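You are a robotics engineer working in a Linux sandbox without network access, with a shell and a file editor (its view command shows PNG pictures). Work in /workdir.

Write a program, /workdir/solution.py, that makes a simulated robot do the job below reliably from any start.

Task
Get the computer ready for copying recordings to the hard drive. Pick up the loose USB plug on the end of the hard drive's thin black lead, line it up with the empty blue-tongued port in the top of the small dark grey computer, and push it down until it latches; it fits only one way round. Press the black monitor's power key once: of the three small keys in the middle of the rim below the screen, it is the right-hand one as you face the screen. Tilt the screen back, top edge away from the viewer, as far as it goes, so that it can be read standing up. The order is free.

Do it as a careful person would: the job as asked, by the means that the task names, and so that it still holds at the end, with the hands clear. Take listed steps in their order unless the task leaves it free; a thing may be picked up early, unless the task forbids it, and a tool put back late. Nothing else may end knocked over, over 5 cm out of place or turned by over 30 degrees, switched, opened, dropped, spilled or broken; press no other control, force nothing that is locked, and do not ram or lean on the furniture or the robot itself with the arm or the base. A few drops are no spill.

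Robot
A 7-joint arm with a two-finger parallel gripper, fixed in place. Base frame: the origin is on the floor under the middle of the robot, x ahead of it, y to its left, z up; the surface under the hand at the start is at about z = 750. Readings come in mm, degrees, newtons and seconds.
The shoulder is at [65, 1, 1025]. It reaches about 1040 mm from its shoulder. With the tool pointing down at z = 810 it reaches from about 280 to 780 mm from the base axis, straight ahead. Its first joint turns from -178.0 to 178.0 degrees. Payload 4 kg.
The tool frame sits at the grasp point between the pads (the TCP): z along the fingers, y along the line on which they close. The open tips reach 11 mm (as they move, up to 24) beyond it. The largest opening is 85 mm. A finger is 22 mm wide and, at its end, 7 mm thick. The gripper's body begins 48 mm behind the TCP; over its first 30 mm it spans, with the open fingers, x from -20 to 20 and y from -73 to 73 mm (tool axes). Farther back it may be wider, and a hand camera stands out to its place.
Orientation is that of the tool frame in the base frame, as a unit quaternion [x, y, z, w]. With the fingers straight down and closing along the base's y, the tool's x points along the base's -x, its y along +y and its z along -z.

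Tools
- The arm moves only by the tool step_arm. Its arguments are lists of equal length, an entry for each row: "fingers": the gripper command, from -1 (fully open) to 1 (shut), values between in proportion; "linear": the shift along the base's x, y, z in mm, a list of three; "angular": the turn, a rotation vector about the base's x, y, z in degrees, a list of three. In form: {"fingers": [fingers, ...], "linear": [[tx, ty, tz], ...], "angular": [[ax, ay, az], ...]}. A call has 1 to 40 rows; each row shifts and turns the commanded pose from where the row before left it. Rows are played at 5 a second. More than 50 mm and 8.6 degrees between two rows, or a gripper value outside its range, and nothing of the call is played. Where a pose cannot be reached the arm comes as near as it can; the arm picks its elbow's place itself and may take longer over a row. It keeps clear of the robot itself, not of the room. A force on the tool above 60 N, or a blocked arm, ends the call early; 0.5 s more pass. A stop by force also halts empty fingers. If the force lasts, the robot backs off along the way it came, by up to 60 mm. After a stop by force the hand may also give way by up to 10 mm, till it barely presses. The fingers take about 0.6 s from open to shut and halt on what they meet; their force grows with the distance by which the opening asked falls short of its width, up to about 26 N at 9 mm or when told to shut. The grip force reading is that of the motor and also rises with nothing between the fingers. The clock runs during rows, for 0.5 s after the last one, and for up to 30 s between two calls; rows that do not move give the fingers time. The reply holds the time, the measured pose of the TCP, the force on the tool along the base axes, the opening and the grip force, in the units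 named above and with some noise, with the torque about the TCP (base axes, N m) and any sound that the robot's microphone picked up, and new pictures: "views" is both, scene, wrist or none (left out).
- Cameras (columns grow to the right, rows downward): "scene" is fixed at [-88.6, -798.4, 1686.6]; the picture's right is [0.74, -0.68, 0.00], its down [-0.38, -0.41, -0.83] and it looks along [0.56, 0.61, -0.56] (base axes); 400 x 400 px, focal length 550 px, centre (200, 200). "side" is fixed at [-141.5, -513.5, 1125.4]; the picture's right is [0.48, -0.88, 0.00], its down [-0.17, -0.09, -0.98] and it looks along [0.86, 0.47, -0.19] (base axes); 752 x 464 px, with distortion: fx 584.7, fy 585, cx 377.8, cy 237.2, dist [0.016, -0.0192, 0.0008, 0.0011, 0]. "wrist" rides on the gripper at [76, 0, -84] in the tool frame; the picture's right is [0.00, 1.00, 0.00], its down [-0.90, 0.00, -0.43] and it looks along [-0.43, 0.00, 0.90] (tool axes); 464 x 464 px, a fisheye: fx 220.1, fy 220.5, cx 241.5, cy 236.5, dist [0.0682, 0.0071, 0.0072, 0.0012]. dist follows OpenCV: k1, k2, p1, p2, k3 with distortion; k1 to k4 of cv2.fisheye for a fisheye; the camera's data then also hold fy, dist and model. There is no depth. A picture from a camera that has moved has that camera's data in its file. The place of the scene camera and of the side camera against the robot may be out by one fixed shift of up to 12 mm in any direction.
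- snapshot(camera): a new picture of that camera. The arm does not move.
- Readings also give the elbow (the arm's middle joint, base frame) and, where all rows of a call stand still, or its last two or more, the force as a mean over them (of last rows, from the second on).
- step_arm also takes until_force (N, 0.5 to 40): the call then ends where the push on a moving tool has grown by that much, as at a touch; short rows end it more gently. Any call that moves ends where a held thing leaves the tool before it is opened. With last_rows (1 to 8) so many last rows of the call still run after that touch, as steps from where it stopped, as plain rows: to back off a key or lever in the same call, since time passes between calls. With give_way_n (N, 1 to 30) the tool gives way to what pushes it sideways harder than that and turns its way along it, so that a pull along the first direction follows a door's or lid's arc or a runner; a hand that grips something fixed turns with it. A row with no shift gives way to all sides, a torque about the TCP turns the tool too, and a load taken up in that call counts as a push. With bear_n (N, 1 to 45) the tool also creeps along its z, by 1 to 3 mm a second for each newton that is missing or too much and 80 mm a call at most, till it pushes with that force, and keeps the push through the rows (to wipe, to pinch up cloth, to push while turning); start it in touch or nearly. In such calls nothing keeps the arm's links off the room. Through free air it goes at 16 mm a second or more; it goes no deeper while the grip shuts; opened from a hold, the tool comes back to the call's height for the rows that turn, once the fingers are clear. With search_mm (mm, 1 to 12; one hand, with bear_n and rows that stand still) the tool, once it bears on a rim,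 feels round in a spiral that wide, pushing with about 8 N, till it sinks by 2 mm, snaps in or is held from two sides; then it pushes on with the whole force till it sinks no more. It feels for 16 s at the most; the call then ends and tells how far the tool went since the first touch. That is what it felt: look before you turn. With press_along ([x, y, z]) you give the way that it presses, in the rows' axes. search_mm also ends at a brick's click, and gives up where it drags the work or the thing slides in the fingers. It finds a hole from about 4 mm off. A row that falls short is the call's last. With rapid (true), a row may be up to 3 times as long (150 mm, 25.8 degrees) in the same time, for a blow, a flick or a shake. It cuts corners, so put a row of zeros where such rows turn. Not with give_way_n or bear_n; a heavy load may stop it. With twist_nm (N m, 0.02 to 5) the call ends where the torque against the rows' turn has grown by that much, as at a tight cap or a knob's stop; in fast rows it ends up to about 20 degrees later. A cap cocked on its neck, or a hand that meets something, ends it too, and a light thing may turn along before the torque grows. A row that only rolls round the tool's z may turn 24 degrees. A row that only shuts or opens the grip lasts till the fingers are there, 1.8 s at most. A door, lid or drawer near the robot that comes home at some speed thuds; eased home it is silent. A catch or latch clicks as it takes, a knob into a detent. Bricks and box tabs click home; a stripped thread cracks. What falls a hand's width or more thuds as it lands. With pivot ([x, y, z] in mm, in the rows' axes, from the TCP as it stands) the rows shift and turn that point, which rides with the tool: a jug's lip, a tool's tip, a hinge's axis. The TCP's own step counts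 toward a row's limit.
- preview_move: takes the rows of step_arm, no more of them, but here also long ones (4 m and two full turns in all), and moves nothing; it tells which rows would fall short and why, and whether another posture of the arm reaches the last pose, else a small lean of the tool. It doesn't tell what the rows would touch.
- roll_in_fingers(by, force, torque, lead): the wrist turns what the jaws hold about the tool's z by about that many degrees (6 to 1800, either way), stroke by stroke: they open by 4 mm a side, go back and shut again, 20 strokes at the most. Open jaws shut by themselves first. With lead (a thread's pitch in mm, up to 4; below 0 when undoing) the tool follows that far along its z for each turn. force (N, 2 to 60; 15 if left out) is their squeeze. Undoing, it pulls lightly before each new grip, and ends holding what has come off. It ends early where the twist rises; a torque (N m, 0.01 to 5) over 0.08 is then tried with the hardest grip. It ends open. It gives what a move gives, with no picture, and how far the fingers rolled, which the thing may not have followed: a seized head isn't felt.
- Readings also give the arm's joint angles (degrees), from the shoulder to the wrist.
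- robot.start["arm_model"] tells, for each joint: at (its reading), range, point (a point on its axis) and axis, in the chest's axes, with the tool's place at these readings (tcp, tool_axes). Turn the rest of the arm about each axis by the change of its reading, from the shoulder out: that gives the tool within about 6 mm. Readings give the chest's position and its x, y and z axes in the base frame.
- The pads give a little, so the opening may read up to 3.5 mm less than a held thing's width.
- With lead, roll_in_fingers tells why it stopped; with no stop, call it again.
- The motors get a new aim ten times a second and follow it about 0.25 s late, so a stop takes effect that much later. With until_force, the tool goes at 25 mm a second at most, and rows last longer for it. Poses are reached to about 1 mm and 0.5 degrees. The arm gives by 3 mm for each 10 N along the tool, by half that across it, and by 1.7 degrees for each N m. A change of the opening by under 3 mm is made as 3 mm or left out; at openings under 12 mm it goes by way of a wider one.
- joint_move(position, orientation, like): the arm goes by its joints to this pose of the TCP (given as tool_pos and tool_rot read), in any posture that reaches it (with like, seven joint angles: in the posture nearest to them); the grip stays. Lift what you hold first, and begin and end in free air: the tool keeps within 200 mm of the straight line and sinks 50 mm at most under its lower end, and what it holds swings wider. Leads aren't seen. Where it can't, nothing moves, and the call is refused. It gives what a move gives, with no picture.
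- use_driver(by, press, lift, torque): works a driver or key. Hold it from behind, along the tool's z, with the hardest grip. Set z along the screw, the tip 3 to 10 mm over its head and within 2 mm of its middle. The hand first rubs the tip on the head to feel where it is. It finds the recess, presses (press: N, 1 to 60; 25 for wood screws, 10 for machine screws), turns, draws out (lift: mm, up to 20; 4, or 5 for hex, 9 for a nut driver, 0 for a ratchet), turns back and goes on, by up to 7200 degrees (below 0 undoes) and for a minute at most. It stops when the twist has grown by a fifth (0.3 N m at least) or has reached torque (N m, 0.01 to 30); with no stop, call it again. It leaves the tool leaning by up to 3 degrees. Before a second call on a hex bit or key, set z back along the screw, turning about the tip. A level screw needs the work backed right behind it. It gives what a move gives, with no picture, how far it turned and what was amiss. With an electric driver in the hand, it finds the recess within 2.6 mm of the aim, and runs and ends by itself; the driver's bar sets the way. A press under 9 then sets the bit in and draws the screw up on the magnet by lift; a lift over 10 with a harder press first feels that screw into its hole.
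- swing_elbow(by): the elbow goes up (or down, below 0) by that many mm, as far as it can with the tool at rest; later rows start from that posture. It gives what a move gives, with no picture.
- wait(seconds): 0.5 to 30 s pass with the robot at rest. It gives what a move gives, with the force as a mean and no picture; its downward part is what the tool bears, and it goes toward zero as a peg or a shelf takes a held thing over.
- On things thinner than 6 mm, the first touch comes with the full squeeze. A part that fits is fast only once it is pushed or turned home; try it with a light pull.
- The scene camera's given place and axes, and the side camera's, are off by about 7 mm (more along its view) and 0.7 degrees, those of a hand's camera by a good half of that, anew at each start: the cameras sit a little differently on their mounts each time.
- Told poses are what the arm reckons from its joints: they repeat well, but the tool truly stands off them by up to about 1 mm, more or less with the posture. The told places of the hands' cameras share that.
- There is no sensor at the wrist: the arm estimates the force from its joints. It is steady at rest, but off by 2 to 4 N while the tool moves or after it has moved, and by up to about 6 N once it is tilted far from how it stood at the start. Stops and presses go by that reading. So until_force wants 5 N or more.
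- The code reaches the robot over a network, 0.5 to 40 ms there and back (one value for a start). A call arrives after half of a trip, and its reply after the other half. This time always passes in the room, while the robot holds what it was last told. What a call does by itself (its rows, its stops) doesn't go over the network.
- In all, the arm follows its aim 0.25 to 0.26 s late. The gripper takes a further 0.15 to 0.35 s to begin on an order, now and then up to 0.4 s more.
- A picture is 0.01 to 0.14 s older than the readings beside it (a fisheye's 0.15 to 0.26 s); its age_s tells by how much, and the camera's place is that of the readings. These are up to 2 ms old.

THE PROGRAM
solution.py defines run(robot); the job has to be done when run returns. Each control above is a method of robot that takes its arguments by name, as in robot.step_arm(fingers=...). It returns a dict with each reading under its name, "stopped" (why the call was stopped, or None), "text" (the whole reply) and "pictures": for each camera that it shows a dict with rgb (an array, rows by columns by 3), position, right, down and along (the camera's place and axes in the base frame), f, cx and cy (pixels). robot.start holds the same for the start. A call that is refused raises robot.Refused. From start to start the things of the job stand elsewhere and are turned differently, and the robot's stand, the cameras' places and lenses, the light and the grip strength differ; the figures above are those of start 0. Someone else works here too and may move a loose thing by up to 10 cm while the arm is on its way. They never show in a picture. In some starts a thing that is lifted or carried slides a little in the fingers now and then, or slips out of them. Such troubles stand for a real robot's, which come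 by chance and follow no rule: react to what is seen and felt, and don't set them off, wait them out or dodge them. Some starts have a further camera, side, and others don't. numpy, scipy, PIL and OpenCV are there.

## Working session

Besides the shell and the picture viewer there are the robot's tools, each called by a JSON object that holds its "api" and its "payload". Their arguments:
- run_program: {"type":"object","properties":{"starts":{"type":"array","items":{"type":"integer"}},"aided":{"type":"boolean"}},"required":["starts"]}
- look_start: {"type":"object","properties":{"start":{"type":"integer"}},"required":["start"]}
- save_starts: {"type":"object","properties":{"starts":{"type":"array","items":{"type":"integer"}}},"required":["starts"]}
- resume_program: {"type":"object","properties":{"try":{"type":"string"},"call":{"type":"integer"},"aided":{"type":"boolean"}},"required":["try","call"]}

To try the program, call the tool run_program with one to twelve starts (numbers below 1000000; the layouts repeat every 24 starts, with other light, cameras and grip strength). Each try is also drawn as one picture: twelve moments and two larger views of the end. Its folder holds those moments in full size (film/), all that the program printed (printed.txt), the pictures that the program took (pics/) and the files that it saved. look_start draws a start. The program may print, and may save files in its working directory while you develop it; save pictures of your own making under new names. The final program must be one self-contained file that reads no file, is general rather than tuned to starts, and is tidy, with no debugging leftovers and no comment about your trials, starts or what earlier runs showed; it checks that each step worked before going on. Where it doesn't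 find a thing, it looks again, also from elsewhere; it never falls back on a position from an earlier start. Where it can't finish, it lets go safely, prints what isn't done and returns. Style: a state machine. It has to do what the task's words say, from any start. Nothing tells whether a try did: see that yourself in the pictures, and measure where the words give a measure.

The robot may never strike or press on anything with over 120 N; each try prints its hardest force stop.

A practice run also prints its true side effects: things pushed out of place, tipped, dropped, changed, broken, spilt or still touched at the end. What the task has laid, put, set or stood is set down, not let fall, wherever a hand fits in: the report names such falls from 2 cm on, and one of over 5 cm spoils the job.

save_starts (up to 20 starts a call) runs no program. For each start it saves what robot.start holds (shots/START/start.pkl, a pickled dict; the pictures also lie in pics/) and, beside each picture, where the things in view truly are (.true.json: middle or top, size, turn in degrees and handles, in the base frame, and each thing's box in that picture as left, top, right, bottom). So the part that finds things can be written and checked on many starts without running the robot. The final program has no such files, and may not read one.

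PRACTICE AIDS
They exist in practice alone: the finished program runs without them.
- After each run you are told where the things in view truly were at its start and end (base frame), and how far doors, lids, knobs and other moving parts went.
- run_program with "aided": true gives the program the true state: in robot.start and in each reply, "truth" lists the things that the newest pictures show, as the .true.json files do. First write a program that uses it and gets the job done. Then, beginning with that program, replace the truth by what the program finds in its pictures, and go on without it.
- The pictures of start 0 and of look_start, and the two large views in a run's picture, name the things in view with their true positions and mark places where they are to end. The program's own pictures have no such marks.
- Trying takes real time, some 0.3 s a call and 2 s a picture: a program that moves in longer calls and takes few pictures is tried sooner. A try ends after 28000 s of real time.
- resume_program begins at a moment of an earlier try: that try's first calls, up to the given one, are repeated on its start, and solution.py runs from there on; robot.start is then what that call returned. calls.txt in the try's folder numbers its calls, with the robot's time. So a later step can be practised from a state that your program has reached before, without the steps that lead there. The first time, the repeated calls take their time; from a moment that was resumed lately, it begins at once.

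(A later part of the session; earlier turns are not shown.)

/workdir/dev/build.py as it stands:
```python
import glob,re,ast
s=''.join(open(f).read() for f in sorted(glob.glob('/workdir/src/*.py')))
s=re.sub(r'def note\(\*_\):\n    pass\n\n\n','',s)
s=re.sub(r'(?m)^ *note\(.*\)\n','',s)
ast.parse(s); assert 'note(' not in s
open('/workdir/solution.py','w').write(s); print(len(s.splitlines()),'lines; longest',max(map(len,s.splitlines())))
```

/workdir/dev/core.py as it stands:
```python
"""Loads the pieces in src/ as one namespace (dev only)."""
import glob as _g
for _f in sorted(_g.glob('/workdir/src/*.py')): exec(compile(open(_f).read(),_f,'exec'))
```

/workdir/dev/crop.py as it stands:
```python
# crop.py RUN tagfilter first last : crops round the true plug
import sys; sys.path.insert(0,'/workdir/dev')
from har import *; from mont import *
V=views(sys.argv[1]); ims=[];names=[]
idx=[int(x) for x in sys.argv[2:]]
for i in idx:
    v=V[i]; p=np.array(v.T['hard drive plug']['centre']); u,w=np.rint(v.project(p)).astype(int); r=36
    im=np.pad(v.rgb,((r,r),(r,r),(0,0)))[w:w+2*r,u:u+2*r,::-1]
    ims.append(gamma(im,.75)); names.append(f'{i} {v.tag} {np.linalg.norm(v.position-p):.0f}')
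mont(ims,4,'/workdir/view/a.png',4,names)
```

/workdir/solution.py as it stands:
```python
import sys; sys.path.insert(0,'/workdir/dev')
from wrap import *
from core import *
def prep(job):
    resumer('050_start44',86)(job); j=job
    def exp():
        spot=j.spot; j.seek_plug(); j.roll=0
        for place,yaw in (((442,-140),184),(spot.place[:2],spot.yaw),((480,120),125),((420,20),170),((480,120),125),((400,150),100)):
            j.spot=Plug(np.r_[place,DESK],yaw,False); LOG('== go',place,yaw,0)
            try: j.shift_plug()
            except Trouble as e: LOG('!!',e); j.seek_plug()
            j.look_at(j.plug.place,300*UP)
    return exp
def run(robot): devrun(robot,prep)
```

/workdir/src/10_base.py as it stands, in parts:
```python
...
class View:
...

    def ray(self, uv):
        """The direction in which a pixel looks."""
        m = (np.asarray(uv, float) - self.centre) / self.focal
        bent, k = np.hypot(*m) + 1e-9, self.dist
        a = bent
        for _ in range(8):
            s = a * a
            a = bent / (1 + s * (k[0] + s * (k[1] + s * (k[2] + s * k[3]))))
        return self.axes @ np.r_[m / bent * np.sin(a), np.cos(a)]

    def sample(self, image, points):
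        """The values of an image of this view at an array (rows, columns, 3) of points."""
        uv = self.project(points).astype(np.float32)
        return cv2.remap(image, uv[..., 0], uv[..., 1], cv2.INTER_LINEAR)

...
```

```bash
cd /workdir && sed -n 330,610p src/60_job.py
```

```text
    def grip_faces(self):
        """Grips the plug by its broad faces, with the fingers slanted toward its tip."""
        arm, place, ahead = self.arm, self.plug.place, heading(self.plug.yaw)
        axes = turn(heading(self.plug.yaw + 90), EDGE_LEAN - 90) @ frame(-UP, -ahead)
        position = place - 12.4 * ahead + 1.2 * UP - axes @ [11, 0, FINGERTIP]
        arm.grip(35)
        arm.go(position - 30 * axes[:, 2], axes)
        arm.move(position, axes, 5, until_force=10)
        arm.grip(0)
        self.trail = [(arm.position, arm.axes)]
        if not 6.8 < arm.opening < 9.2 or arm.position[2] > position[2] + 3:
            raise Trouble("the plug does not sit square in the fingers")
        self.tip = arm.axes.T @ (place + PLUG_MIDDLE * ahead + PLUG_WIDTH / 2 * UP - arm.position) * [1, 0, 1]
        return self.bring_plug

    def roll_plug(self):
        """Rolls the plug on to its label between the fingers, and shuts them before the lead can turn it back."""
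        arm, ahead, left = self.arm, heading(self.plug.yaw), heading(self.plug.yaw + 90)
        gap, axes = 16.0, turn(ahead, 30) @ frame(-UP, -ahead)
        hinge = self.plug.place - 8 * ahead + 3.5 * left - axes @ [0, gap / 2, FINGERTIP]
        arc = [hinge + 15.8 * (np.cos(a) * left + np.sin(a) * UP) for a in np.radians(np.linspace(108, 52, 22))]
        arm.grip(gap)
        arm.go(arc[0] + 20 * UP, axes)
        arm.go(arc[0] + UP, axes, 6)
        arm.hold(5, bear_n=8, **PRESS_DOWN)
        arm.rows(np.diff(arc, axis=0), np.zeros((21, 3)), bear_n=8, **PRESS_DOWN)
        arm.grip(0)
        self.trail = [(arm.position, arm.axes)]
        arm.go(level(arm.position + FINGERTIP * arm.axes[:, 2]) + (DESK + 10 + FINGERTIP) * UP, frame(-UP, -ahead))
        return self.bed_plug

    def grip_width(self):
        """Grips a plug that lies flat across its width."""
        arm, ahead = self.arm, heading(self.plug.yaw)
        position = self.plug.place - 8 * ahead + (1.2 + FINGERTIP) * UP
        arm.grip(35)
        arm.go(position + 25 * UP, frame(-UP, -ahead))
        arm.move(position, step=5, until_force=10)
        arm.grip(0)
        return self.bed_plug

    def bed_plug(self):
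        """Presses the held plug on to the desk, rocking, so that it lies square and deep between the pads."""
        arm = self.arm
        arm.hold(8, bear_n=20, **PRESS_DOWN)
        rocking = np.outer(np.repeat([2.5, -2.5, 2.5, -2.5], [3, 6, 6, 3]), heading(self.plug.yaw + 90))
        arm.rows(0 * rocking, rocking, bear_n=20, pivot=[0, 0, -22], **PRESS_DOWN)
        arm.hold(3, bear_n=10, **PRESS_DOWN)
        self.trail = [(arm.position, arm.axes)]
        if not 14.3 < arm.opening < 15.6 or arm.position[2] > DESK + FINGERTIP + 3:
            raise Trouble("the plug does not sit square in the fingers")
        self.tip = np.array([-PLUG_MIDDLE - 8, 0, arm.position[2] - DESK - PLUG_THICKNESS / 2])
        return self.bring_plug

    # ------------------------------------------------------------ plugging in

    def bring_plug(self):
        """Carries the plug, tip down, to the port, and checks on the way that the computer has stayed."""
        arm, az = self.arm, azimuth(self.computer)
        self.carry(arm.position + 80 * UP, arm.axes, 12)
        self.carry(500 * heading(az) + (DESK + 160) * UP, leaning(az, 0), 25)
        self.carry(*self.overview(), 20)
        score, port, _ = self.fit_port(arm.look(), [self.port_yaw], 50)
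        if score < 0.4 or np.linalg.norm(port - self.port) > 12:
            self.port = None
            raise Trouble("the computer is not where it was")
        arm.travel(self.over_port(-50, 0, 50), self.port_axes)
        arm.go(self.over_port(0, 0, 25), step=12)
        self.lines = list(SWEEP_LINES)
        return self.touch_top

    def port_frame(self):
        return turn(UP, azimuth(self.inward))

    def over_port(self, inward, aside, up):
        """Where the TCP is when the plug's tip is so far from the port."""
        return self.port + self.port_frame() @ [inward, aside, up] - self.port_axes @ self.tip

    def tip_offset(self):
        """From the port to the plug's tip: inward, aside and up."""
        return (self.arm.position + self.arm.axes @ self.tip - self.port) @ self.port_frame()

    def depth(self):
        return self.top - self.tip_offset()[2]

    def load(self):
        """The force on the plug: inward, aside and up."""
        return (self.arm.force - self.free_force) @ self.port_frame()

    def nudge(self, shift, count=3, pitch=0, **options):
        """Shifts the aim of the plug's tip (inward, aside, up), and pitches the hand about the tip."""
        arm, axes = self.arm, self.port_frame()
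        stopped = arm.rows([axes @ shift / count] * count, [axes[:, 1] * pitch / count] * count,
                           pivot=(arm.axes @ self.tip).tolist(), **options)
        note("nudge", self.tip_offset(), self.load(), pitch or "")
        if not self.holds_plug():
            raise Trouble("the plug has slipped out")
        return stopped

    def press(self, inward, aside, down, pitch=0):
        """One step toward pressing the plug with these forces."""
        self.nudge(np.clip((self.load() + [inward, aside, -down]) * [0.35, 0.3, 0.45], -2.5, 2.5), pitch=pitch)

    def ease_off(self):
        for _ in range(16):
            self.press(0, 0, -2)
            if self.load()[2] < 2:
                break

    def touch_top(self):
        """Sets the plug's tip down just beyond the port."""
        if not self.lines:
            raise Trouble("the plug does not find the port")
        reach, aside = self.lines[0]
        self.arm.go(self.over_port(reach, aside, 14), self.port_axes, 6)
        self.free_force = self.arm.force
        if not self.nudge([0, 0, -30], 40, until_force=5) or self.tip_offset()[2] < -3.5:
            raise Trouble("the plug has shifted in the fingers")
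        self.nudge([0, 0, -PRELOAD])
        self.top = self.tip_offset()[2]
        return self.sweep

    def sweep(self):
        """Draws the tip lightly back over the port until it drops in or is held."""
        reach, aside = self.lines.pop(0)
        heights, drags = [self.top], []
        for _ in range(int(2 * reach / 1.4) + 2):
            self.nudge([-1.4, np.clip(0.5 * (aside - self.tip_offset()[1]), -0.5, 0.5), 0])
            heights.append(self.tip_offset()[2])
            drags.append(self.load()[0])
            if heights[-1] < max(heights[-3:]) - 1.2 or drags[-1] > np.median(drags[2:] + [3.5]) + 3:
                return self.push_home
        return self.lift_tip

    def lift_tip(self):
        self.ease_off()
        self.nudge([0, 0, max(self.depth(), 0) + 10], 8)
        return self.touch_top

    def push_home(self):
        """Pushes lightly into the port's mouth, then firmly; where the plug sticks, it is wiggled and rocked."""
        self.arm.heard, start, pitched = "", self.tip_offset(), 0
        way = -np.sign(start[0])    # a plug that has turned in the fingers meets the port early or late
        remedies = [(3, 0, 0), (-3, 0, 0), (0, 3, 0), (0, -3, 0)] + [(0, 0, 2 * way)] * 7 + [(0, 0, -2 * way)] * 10
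        for _ in range(60):
            force = 25 if self.depth() > 4.5 else 11
            stuck = self.load()[2] > force - 2.5
            if stuck and not remedies:
                break
            inward, aside, pitch = remedies.pop(0) if stuck else (0, 0, 0)
            self.press(inward, aside, force, pitch)
            pitched += pitch
            if "snap" in self.arm.heard:
                return self.let_go
            if np.linalg.norm(level(self.tip_offset() - start)) > 5 + abs(pitched) / 2:
                break
        if self.depth() < 3:
            return self.lift_tip
        self.ease_off()
        raise Trouble("the plug does not latch")

    def let_go(self):
        self.ease_off()
        self.arm.grip(35)
        self.trail = []
        self.back_off()
        if find_port(self.arm.look(), self.port, [self.port_yaw], 6, PORT_MARKS, 0.5)[0] > 0.87:
            self.hint = self.port
            raise Trouble("the port is empty again")
        return self.finish_part

    # ------------------------------------------------------------ the monitor

    def facing_pose(self, point):
        """Tool axes that put an upper corner of the shut fingers on a point of the screen, and that corner."""
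        arm, options = self.arm, []
        for off in (-20, 20, -40, 40):
            axes = leaning(self.facing + off, 60)
            corner = axes @ [11, 7 * np.sign(off), FINGERTIP]
            postures = arm.planner.postures(point - 90 * heading(self.facing + off) + 40 * UP - corner,
                                            axes, arm.joints)
            if postures:
                options.append((min(arm.planner.slack(postures[0]), 15), -abs(off), -off, axes, corner))
        if not options:
            raise Trouble("the monitor is out of reach")
        return max(options, key=lambda option: option[:3])[3:]

    def find_key(self):
        self.revisit_monitor()
        arm, into = self.arm, heading(self.facing)
        self.key = self.screen - 3 * into + 3 * heading(self.facing - 90) + KEY_HEIGHT * UP
        axes, self.corner = self.facing_pose(self.key)
        self.key_view = self.key - 70 * unit(level(axes[:, 2])) + 30 * UP - self.corner
        arm.travel(self.key_view - 50 * axes[:, 2] + 50 * UP, axes)
        arm.go(self.key_view, axes)
        lamp = find_lamp(arm.look(), self.key, self.facing, 30)
        if self.lamp_was_lit is None:
            self.lamp_was_lit = lamp is not None
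        if self.lamp_was_lit != (lamp is not None):
            self.back_off()
            return self.finish_part
        if lamp is not None:
            self.key = level(lamp) - 1.2 * into + 1.1 * heading(self.facing - 90) + KEY_HEIGHT * UP
        return self.feel_rim

    def feel_rim(self):
        """Touches the bare rim beside the keys lightly, to learn just how far off it is."""
        arm, into = self.arm, heading(self.facing)
        beside = self.key + 26 * heading(self.facing - 90) + 2 * UP - self.corner
        arm.grip(0)
        arm.go(beside - 9 * into, step=15)
        forces = []
        for _ in range(22):
            arm.rows([0.5 * into] * 2 + [0 * into] * 2, np.zeros((4, 3)))
            forces.append(-arm.force @ into)
            note("rim", (arm.position - beside) @ into, forces[-1])
            if len(forces) > 2 and forces[-1] > np.median(forces) + 2.5:
                self.key = self.key + ((arm.position - beside) @ into - KEY_RISE) * into
                self.face = level(self.key) + KEY_RISE * into
                arm.rows([-5 * into] * 3, np.zeros((3, 3)))
                return self.press_key
        raise Trouble("the rim is not where it was seen")

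    def press_key(self):
        """Presses and lets go in one brisk, short stroke, so that the key has no time to chatter."""
        arm, into = self.arm, heading(self.facing)
        front = self.key + heading(self.facing - 90) - self.corner
        arm.go(front - 10 * into, step=10)
        arm.go(front - 5 * into, step=2)
        arm.rows(np.outer([(front - arm.position) @ into + KEY_STROKE, -14, 0], into), np.zeros((3, 3)))
        arm.go(self.key_view, step=15)
        arm.grip(85)
        if self.lamp_was_lit == (find_lamp(arm.look(), self.key, self.facing, 30) is not None):
            raise Trouble("the lamp has not changed")
        self.back_off()
        return self.finish_part

    def push_screen(self):
        """Pushes the top of the rim back until the hinge is felt at its stop, and no harder."""
        if self.face is None:
            self.revisit_monitor()
            self.face = self.screen
        arm, into = self.arm, heading(self.facing)
        rim = self.face + (MONITOR_TOP - 11) * UP
        axes, corner = self.facing_pose(rim)
        arm.travel(rim - 90 * into + 40 * UP - corner, axes)
        arm.grip(0)
        arm.go(rim - 28 * into - corner, axes, 20)
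        arm.go(rim - 20 * into - corner, axes, 3)
        idle, drag, gone = arm.force, [], -20
        for _ in range(36):
            step = (2.0 if gone < TILT_TRAVEL - 16 else 0.7) * into
            arm.rows([step] * 3 + [0 * step] * 2, np.zeros((5, 3)))
            gone, force = (arm.position + corner - rim) @ into, (idle - arm.force) @ into
            note("tilt", gone, force, arm.position[2] + corner[2])
            stiffer = force > np.median(drag[-6:] or [6]) + 3
            at_stop = gone > TILT_TRAVEL - 3 and stiffer or gone > TILT_TRAVEL + 4 and force > 5
            if at_stop or force > 16 or gone > TILT_TRAVEL + 8:
                break
            if force > 4:
                drag.append(force)
        arm.rows([-1.5 * into] * 14, np.zeros((14, 3)))
        if not at_stop:
            raise Trouble("the screen's stop was not felt")
        self.back_off()
        return self.finish_part


def note(*_):
    pass


def run(robot):
    Job(robot).run()
```

```bash
cd /workdir && python3 dev/build.py && cat dev/chk.sh && (python3 -m pyflakes solution.py 2>&1 | head) ; grep -n "note\b\|truth\|open(" solution.py | head
```

```text
1185 lines; longest 120
#!/bin/bash
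# syntax/name check of the concatenated source
cat /workdir/src/*.py > /tmp/all.py; python3 -m pyflakes /tmp/all.py 2>/dev/null || python3 -c "import ast;ast.parse(open('/tmp/all.py').read())"; python3 -c "import sys;sys.path.insert(0,'/workdir/dev');import core"
python3.13: No module named pyflakes
```

```bash
cd /workdir && cat > dev/unused.py <<'EOF'
import ast,re,collections
s=open('/workdir/solution.py').read(); t=ast.parse(s)
defs=set(); uses=collections.Counter()
for n in ast.walk(t):
    if isinstance(n,(ast.FunctionDef,ast.ClassDef)): defs.add(n.name)
    if isinstance(n,ast.Name):
        if isinstance(n.ctx,ast.Store): defs.add(n.id)
        else: uses[n.id]+=1
    if isinstance(n,ast.Attribute):
        if isinstance(n.ctx,ast.Store): defs.add(n.attr)
        else: uses[n.attr]+=1
    if isinstance(n,ast.arg): defs.add(n.arg)
print('unused:',sorted(d for d in defs if not uses[d]))
import builtins
imports={a.asname or a.name for n in ast.walk(t) if isinstance(n,(ast.Import,ast.ImportFrom)) for a in n.names}
names={n.id for n in ast.walk(t) if isinstance(n,ast.Name) and isinstance(n.ctx,ast.Load)}
print('undefined:',sorted(n for n in names if n not in defs and n not in imports and not hasattr(builtins,n) and n!='trouble'))
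print('unused imports',[i for i in imports if not uses[i]])
EOF
python3 dev/unused.py
```

```text
unused: ['_', '__init__', 'ray']
undefined: []
unused imports []
```

{"api": "run_program", "payload": {"starts": [200,210]}}

```text
start 200: the program ran to its end; ended at 331 s after 176 calls; force stops 0; side effects: none; picture: runs/060_start200/film.png
truly, at the start (base frame, mm): hard drive plug middle [442.0, -159.0, 757.0], turned 33.0 degrees; small computer middle [893.0, 99.0, 815.0], turned -175.0 degrees; monitor screen middle [636.0, -334.0, 962.0], turned to 0.0 degrees (shut -15.0, open 4.0); hard drive lead middle [540.0, -27.0, 753.0]
truly, at the end (base frame, mm): hard drive plug middle [912.0, 171.0, 891.0], turned -174.0 degrees; small computer middle [893.0, 99.0, 815.0], turned -175.0 degrees; monitor screen middle [649.0, -328.0, 968.0], turned to -15.0 degrees (shut -15.0, open 4.0)
truly, parts that move: monitor screen turns from -15 (shut) to 4 (open) degrees: 0 at the start, -15 to 0.5 on the way, -15 at the end; tuner display turns from -150 (shut) to 150 (open) degrees: -0 at the start, -0 to -0 on the way, -0 at the end; computer power button slides from 0 (shut) to 2 (open) mm: -0 at the start, -0 to -0 on the way, -0 at the end; capo lever turns from 0 (shut) to -24 (open) degrees: 0 at the start, 0 to 0 on the way, 0 at the end; spruce ukulele g string tuning peg turns from 0 (shut) to 360 (open) degrees: -0 at the start, -0 to -0 on the way, -0 at the end; pliers handle turns from 0 (shut) to 62 (open) degrees: -0 at the start, -0 to -0 on the way, -0 at the end; mahogany ukulele c string tuning peg turns from 0 (shut) to 360 (open) degrees: -0 at the start, -0 to -0 on the way, -0 at the end; mahogany ukulele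 g string tuning peg turns from 0 (shut) to 360 (open) degrees: -0 at the start, -0 to -0 on the way, -0 at the end

start 210: the program ran to its end; ended at 570 s after 333 calls; force stops 0; side effects: none; picture: runs/060_start210/film.png
truly, at the start (base frame, mm): hard drive plug middle [442.0, 41.0, 757.0], turned 33.0 degrees; small computer middle [810.0, 333.0, 815.0], turned -92.0 degrees; monitor screen middle [636.0, -134.0, 962.0], turned to 0.0 degrees (shut -15.0, open 4.0); tuner display middle [516.0, -95.0, 800.0], turned to -0.0 degrees (shut -150.0, open 150.0); mahogany ukulele g string tuning peg middle [445.0, -149.0, 776.0], turned to -0.0 degrees (shut 0.0, open 360.0); nail clipper lever middle [437.0, -193.0, 768.0], turned to -0.0 degrees (shut 0.0, open 28.0); mahogany ukulele c string tuning peg middle [460.0, -118.0, 768.0], turned to -0.0 degrees (shut 0.0, open 360.0); mahogany ukulele a string tuning peg middle [521.0, -186.0, 776.0], turned to -0.0 degrees (shut 0.0, open 360.0); clip tuner middle [513.0, -104.0, 774.0], turned -26.0 degrees; nail clipper middle [436.0, -187.0, 756.0], turned -80.0 degrees; mahogany ukulele e string tuning peg middle [536.0, -155.0, 767.0], turned to -0.0 degrees (shut 0.0, open 360.0); mahogany ukulele g string middle [366.0, -366.0, 818.0], slid to 0.0 (shut 0.0, open 3.0); mahogany ukulele c string middle [376.0, -371.0, 818.0], slid to 0.0 (shut 0.0, open 3.0); pliers handle middle [433.0, -78.0, 758.0], turned to -0.0 degrees (shut 0.0, open 62.0); mahogany ukulele e string middle [386.0, -376.0, 818.0], slid to 0.0 (shut 0.0, open 3.0); opened string packet middle [366.0, -214.0, 755.0], turned -52.0 degrees
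truly, at the end (base frame, mm): hard drive plug middle [740.0, 361.0, 891.0], turned -91.0 degrees; small computer middle [810.0, 333.0, 815.0], turned -92.0 degrees; monitor screen middle [648.0, -127.0, 968.0], turned to -15.0 degrees (shut -15.0, open 4.0)
truly, parts that move: monitor screen turns from -15 (shut) to 4 (open) degrees: 0 at the start, -15 to 0.1 on the way, -15 at the end; tuner display turns from -150 (shut) to 150 (open) degrees: -0 at the start, -0 to -0 on the way, -0 at the end; mahogany ukulele g string tuning peg turns from 0 (shut) to 360 (open) degrees: -0 at the start, -0 to -0 on the way, -0 at the end; nail clipper lever turns from 0 (shut) to 28 (open) degrees: -0 at the start, -0 to -0 on the way, -0 at the end; mahogany ukulele c string tuning peg turns from 0 (shut) to 360 (open) degrees: -0 at the start, -0 to -0 on the way, -0 at the end; mahogany ukulele a string tuning peg turns from 0 (shut) to 360 (open) degrees: -0 at the start, -0 to -0 on the way, -0 at the end; mahogany ukulele e string tuning peg turns from 0 (shut) to 360 (open) degrees: -0 at the start, -0 to -0 on the way, -0 at the end; mahogany ukulele g string slides from 0 (shut) to 3 (open) mm: 0 at the start, 0 to 0 on the way, 0 at the end
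push_home: the plug does not latch
bed_plug: the plug does not sit square in the fingers
```

View /workdir/runs/060_start210/film.png

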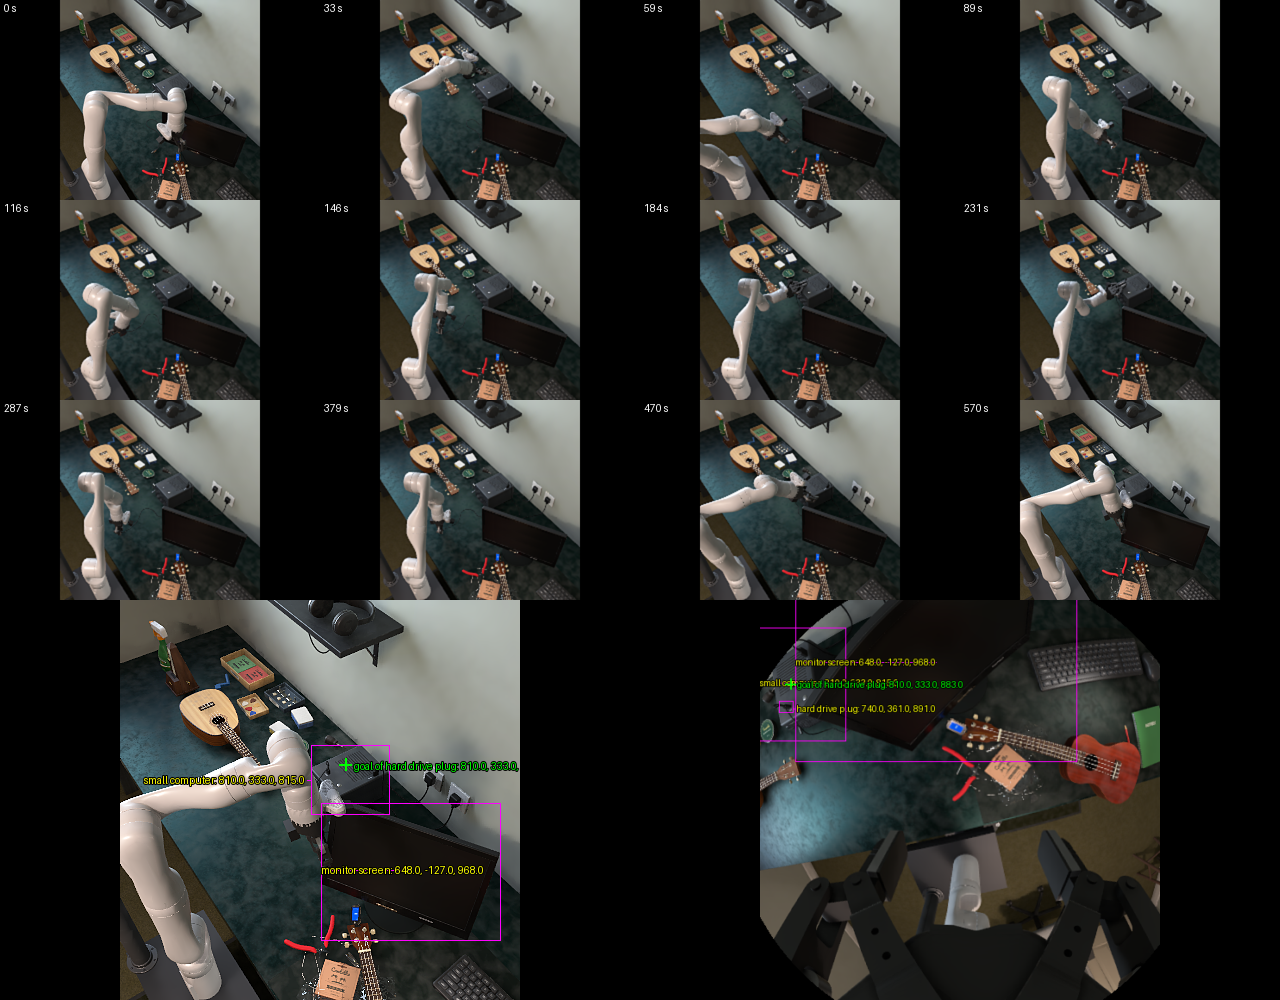

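```bash
cd /workdir && ls runs/060_start210 runs/060_start210/pics | head -60; cat runs/060_start210/printed.txt; sed -n 1,12p runs/060_start210/calls.txt | cut -c1-300; grep -n "heard\|snap\|click" runs/060_start2*/calls.txt | cut -c1-200 | head
```

```text
runs/060_start210:
calls.txt
film
film.png
pics
printed.txt
solution.py

runs/060_start210/pics:
000_scene.json
000_scene.png
000_side.json
000_side.png
000_wrist.json
000_wrist.png
006_wrist.json
006_wrist.png
009_wrist.json
009_wrist.png
011_wrist.json
011_wrist.png
014_wrist.json
014_wrist.png
018_wrist.json
018_wrist.png
023_wrist.json
023_wrist.png
033_wrist.json
033_wrist.png
036_wrist.json
036_wrist.png
038_wrist.json
038_wrist.png
043_wrist.json
043_wrist.png
061_wrist.json
061_wrist.png
065_wrist.json
065_wrist.png
075_wrist.json
075_wrist.png
097_wrist.json
097_wrist.png
204_wrist.json
204_wrist.png
206_wrist.json
206_wrist.png
208_wrist.json
208_wrist.png
211_wrist.json
211_wrist.png
234_wrist.json
234_wrist.png
237_wrist.json
237_wrist.png
239_wrist.json
239_wrist.png
241_wrist.json
241_wrist.png
244_wrist.json
push_home: the plug does not latch
bed_plug: the plug does not sit square in the fingers
1 1.4 s step_arm
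2 4.3 s joint_move
3 7.2 s joint_move
4 10.2 s joint_move
5 11.3 s step_arm
6 13.4 s joint_move
7 14.5 s step_arm
8 16.9 s joint_move
9 18.1 s step_arm
10 20.4 s joint_move
11 21.5 s step_arm
12 33.0 s joint_move
```

```bash
cd /workdir && cat > dev/lamps.py <<'EOF'
"""last two wrist pictures (before / after the key) of each run -> view/lamps.png"""
import sys,glob,cv2,numpy as np
tiles=[]
for r in sys.argv[1:]:
    for d in sorted(glob.glob(f'/workdir/runs/{r}*')):
        p=sorted(glob.glob(d+'/pics/*_wrist.png'))[-2:]
        t=np.vstack([cv2.imread(f)[150:270,140:340] for f in p])
        t=np.clip(255*(t/255.)**0.7,0,255).astype(np.uint8).copy()
        cv2.putText(t,d.split('start')[-1],(2,14),0,0.5,(0,255,255),1); tiles.append(t)
while len(tiles)%6 and len(tiles)>6: tiles.append(0*tiles[0])
cv2.imwrite('/workdir/view/lamps.png',np.vstack([np.hstack(tiles[i:i+6]) for i in range(0,len(tiles),6)]))
EOF
python3 dev/lamps.py 060
```

```text
(no output)
```

View /workdir/view/lamps.png

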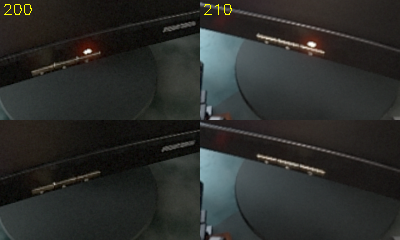

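```bash
cd /workdir && grep -n "\.ray(" -r dev/wrap.py dev/har.py dev/vm.py dev/crop.py src | head; python3 - <<'EOF'
import re
p='/workdir/src/10_base.py'; s=open(p).read()
a=s.index('    def ray(self, uv):'); b=s.index('    def sample(self')
open(p,'w').write(s[:a]+s[b:])
EOF
python3 dev/build.py; python3 dev/unused.py
```

```text
1175 lines; longest 120
unused: ['_', '__init__']
undefined: []
unused imports []
```

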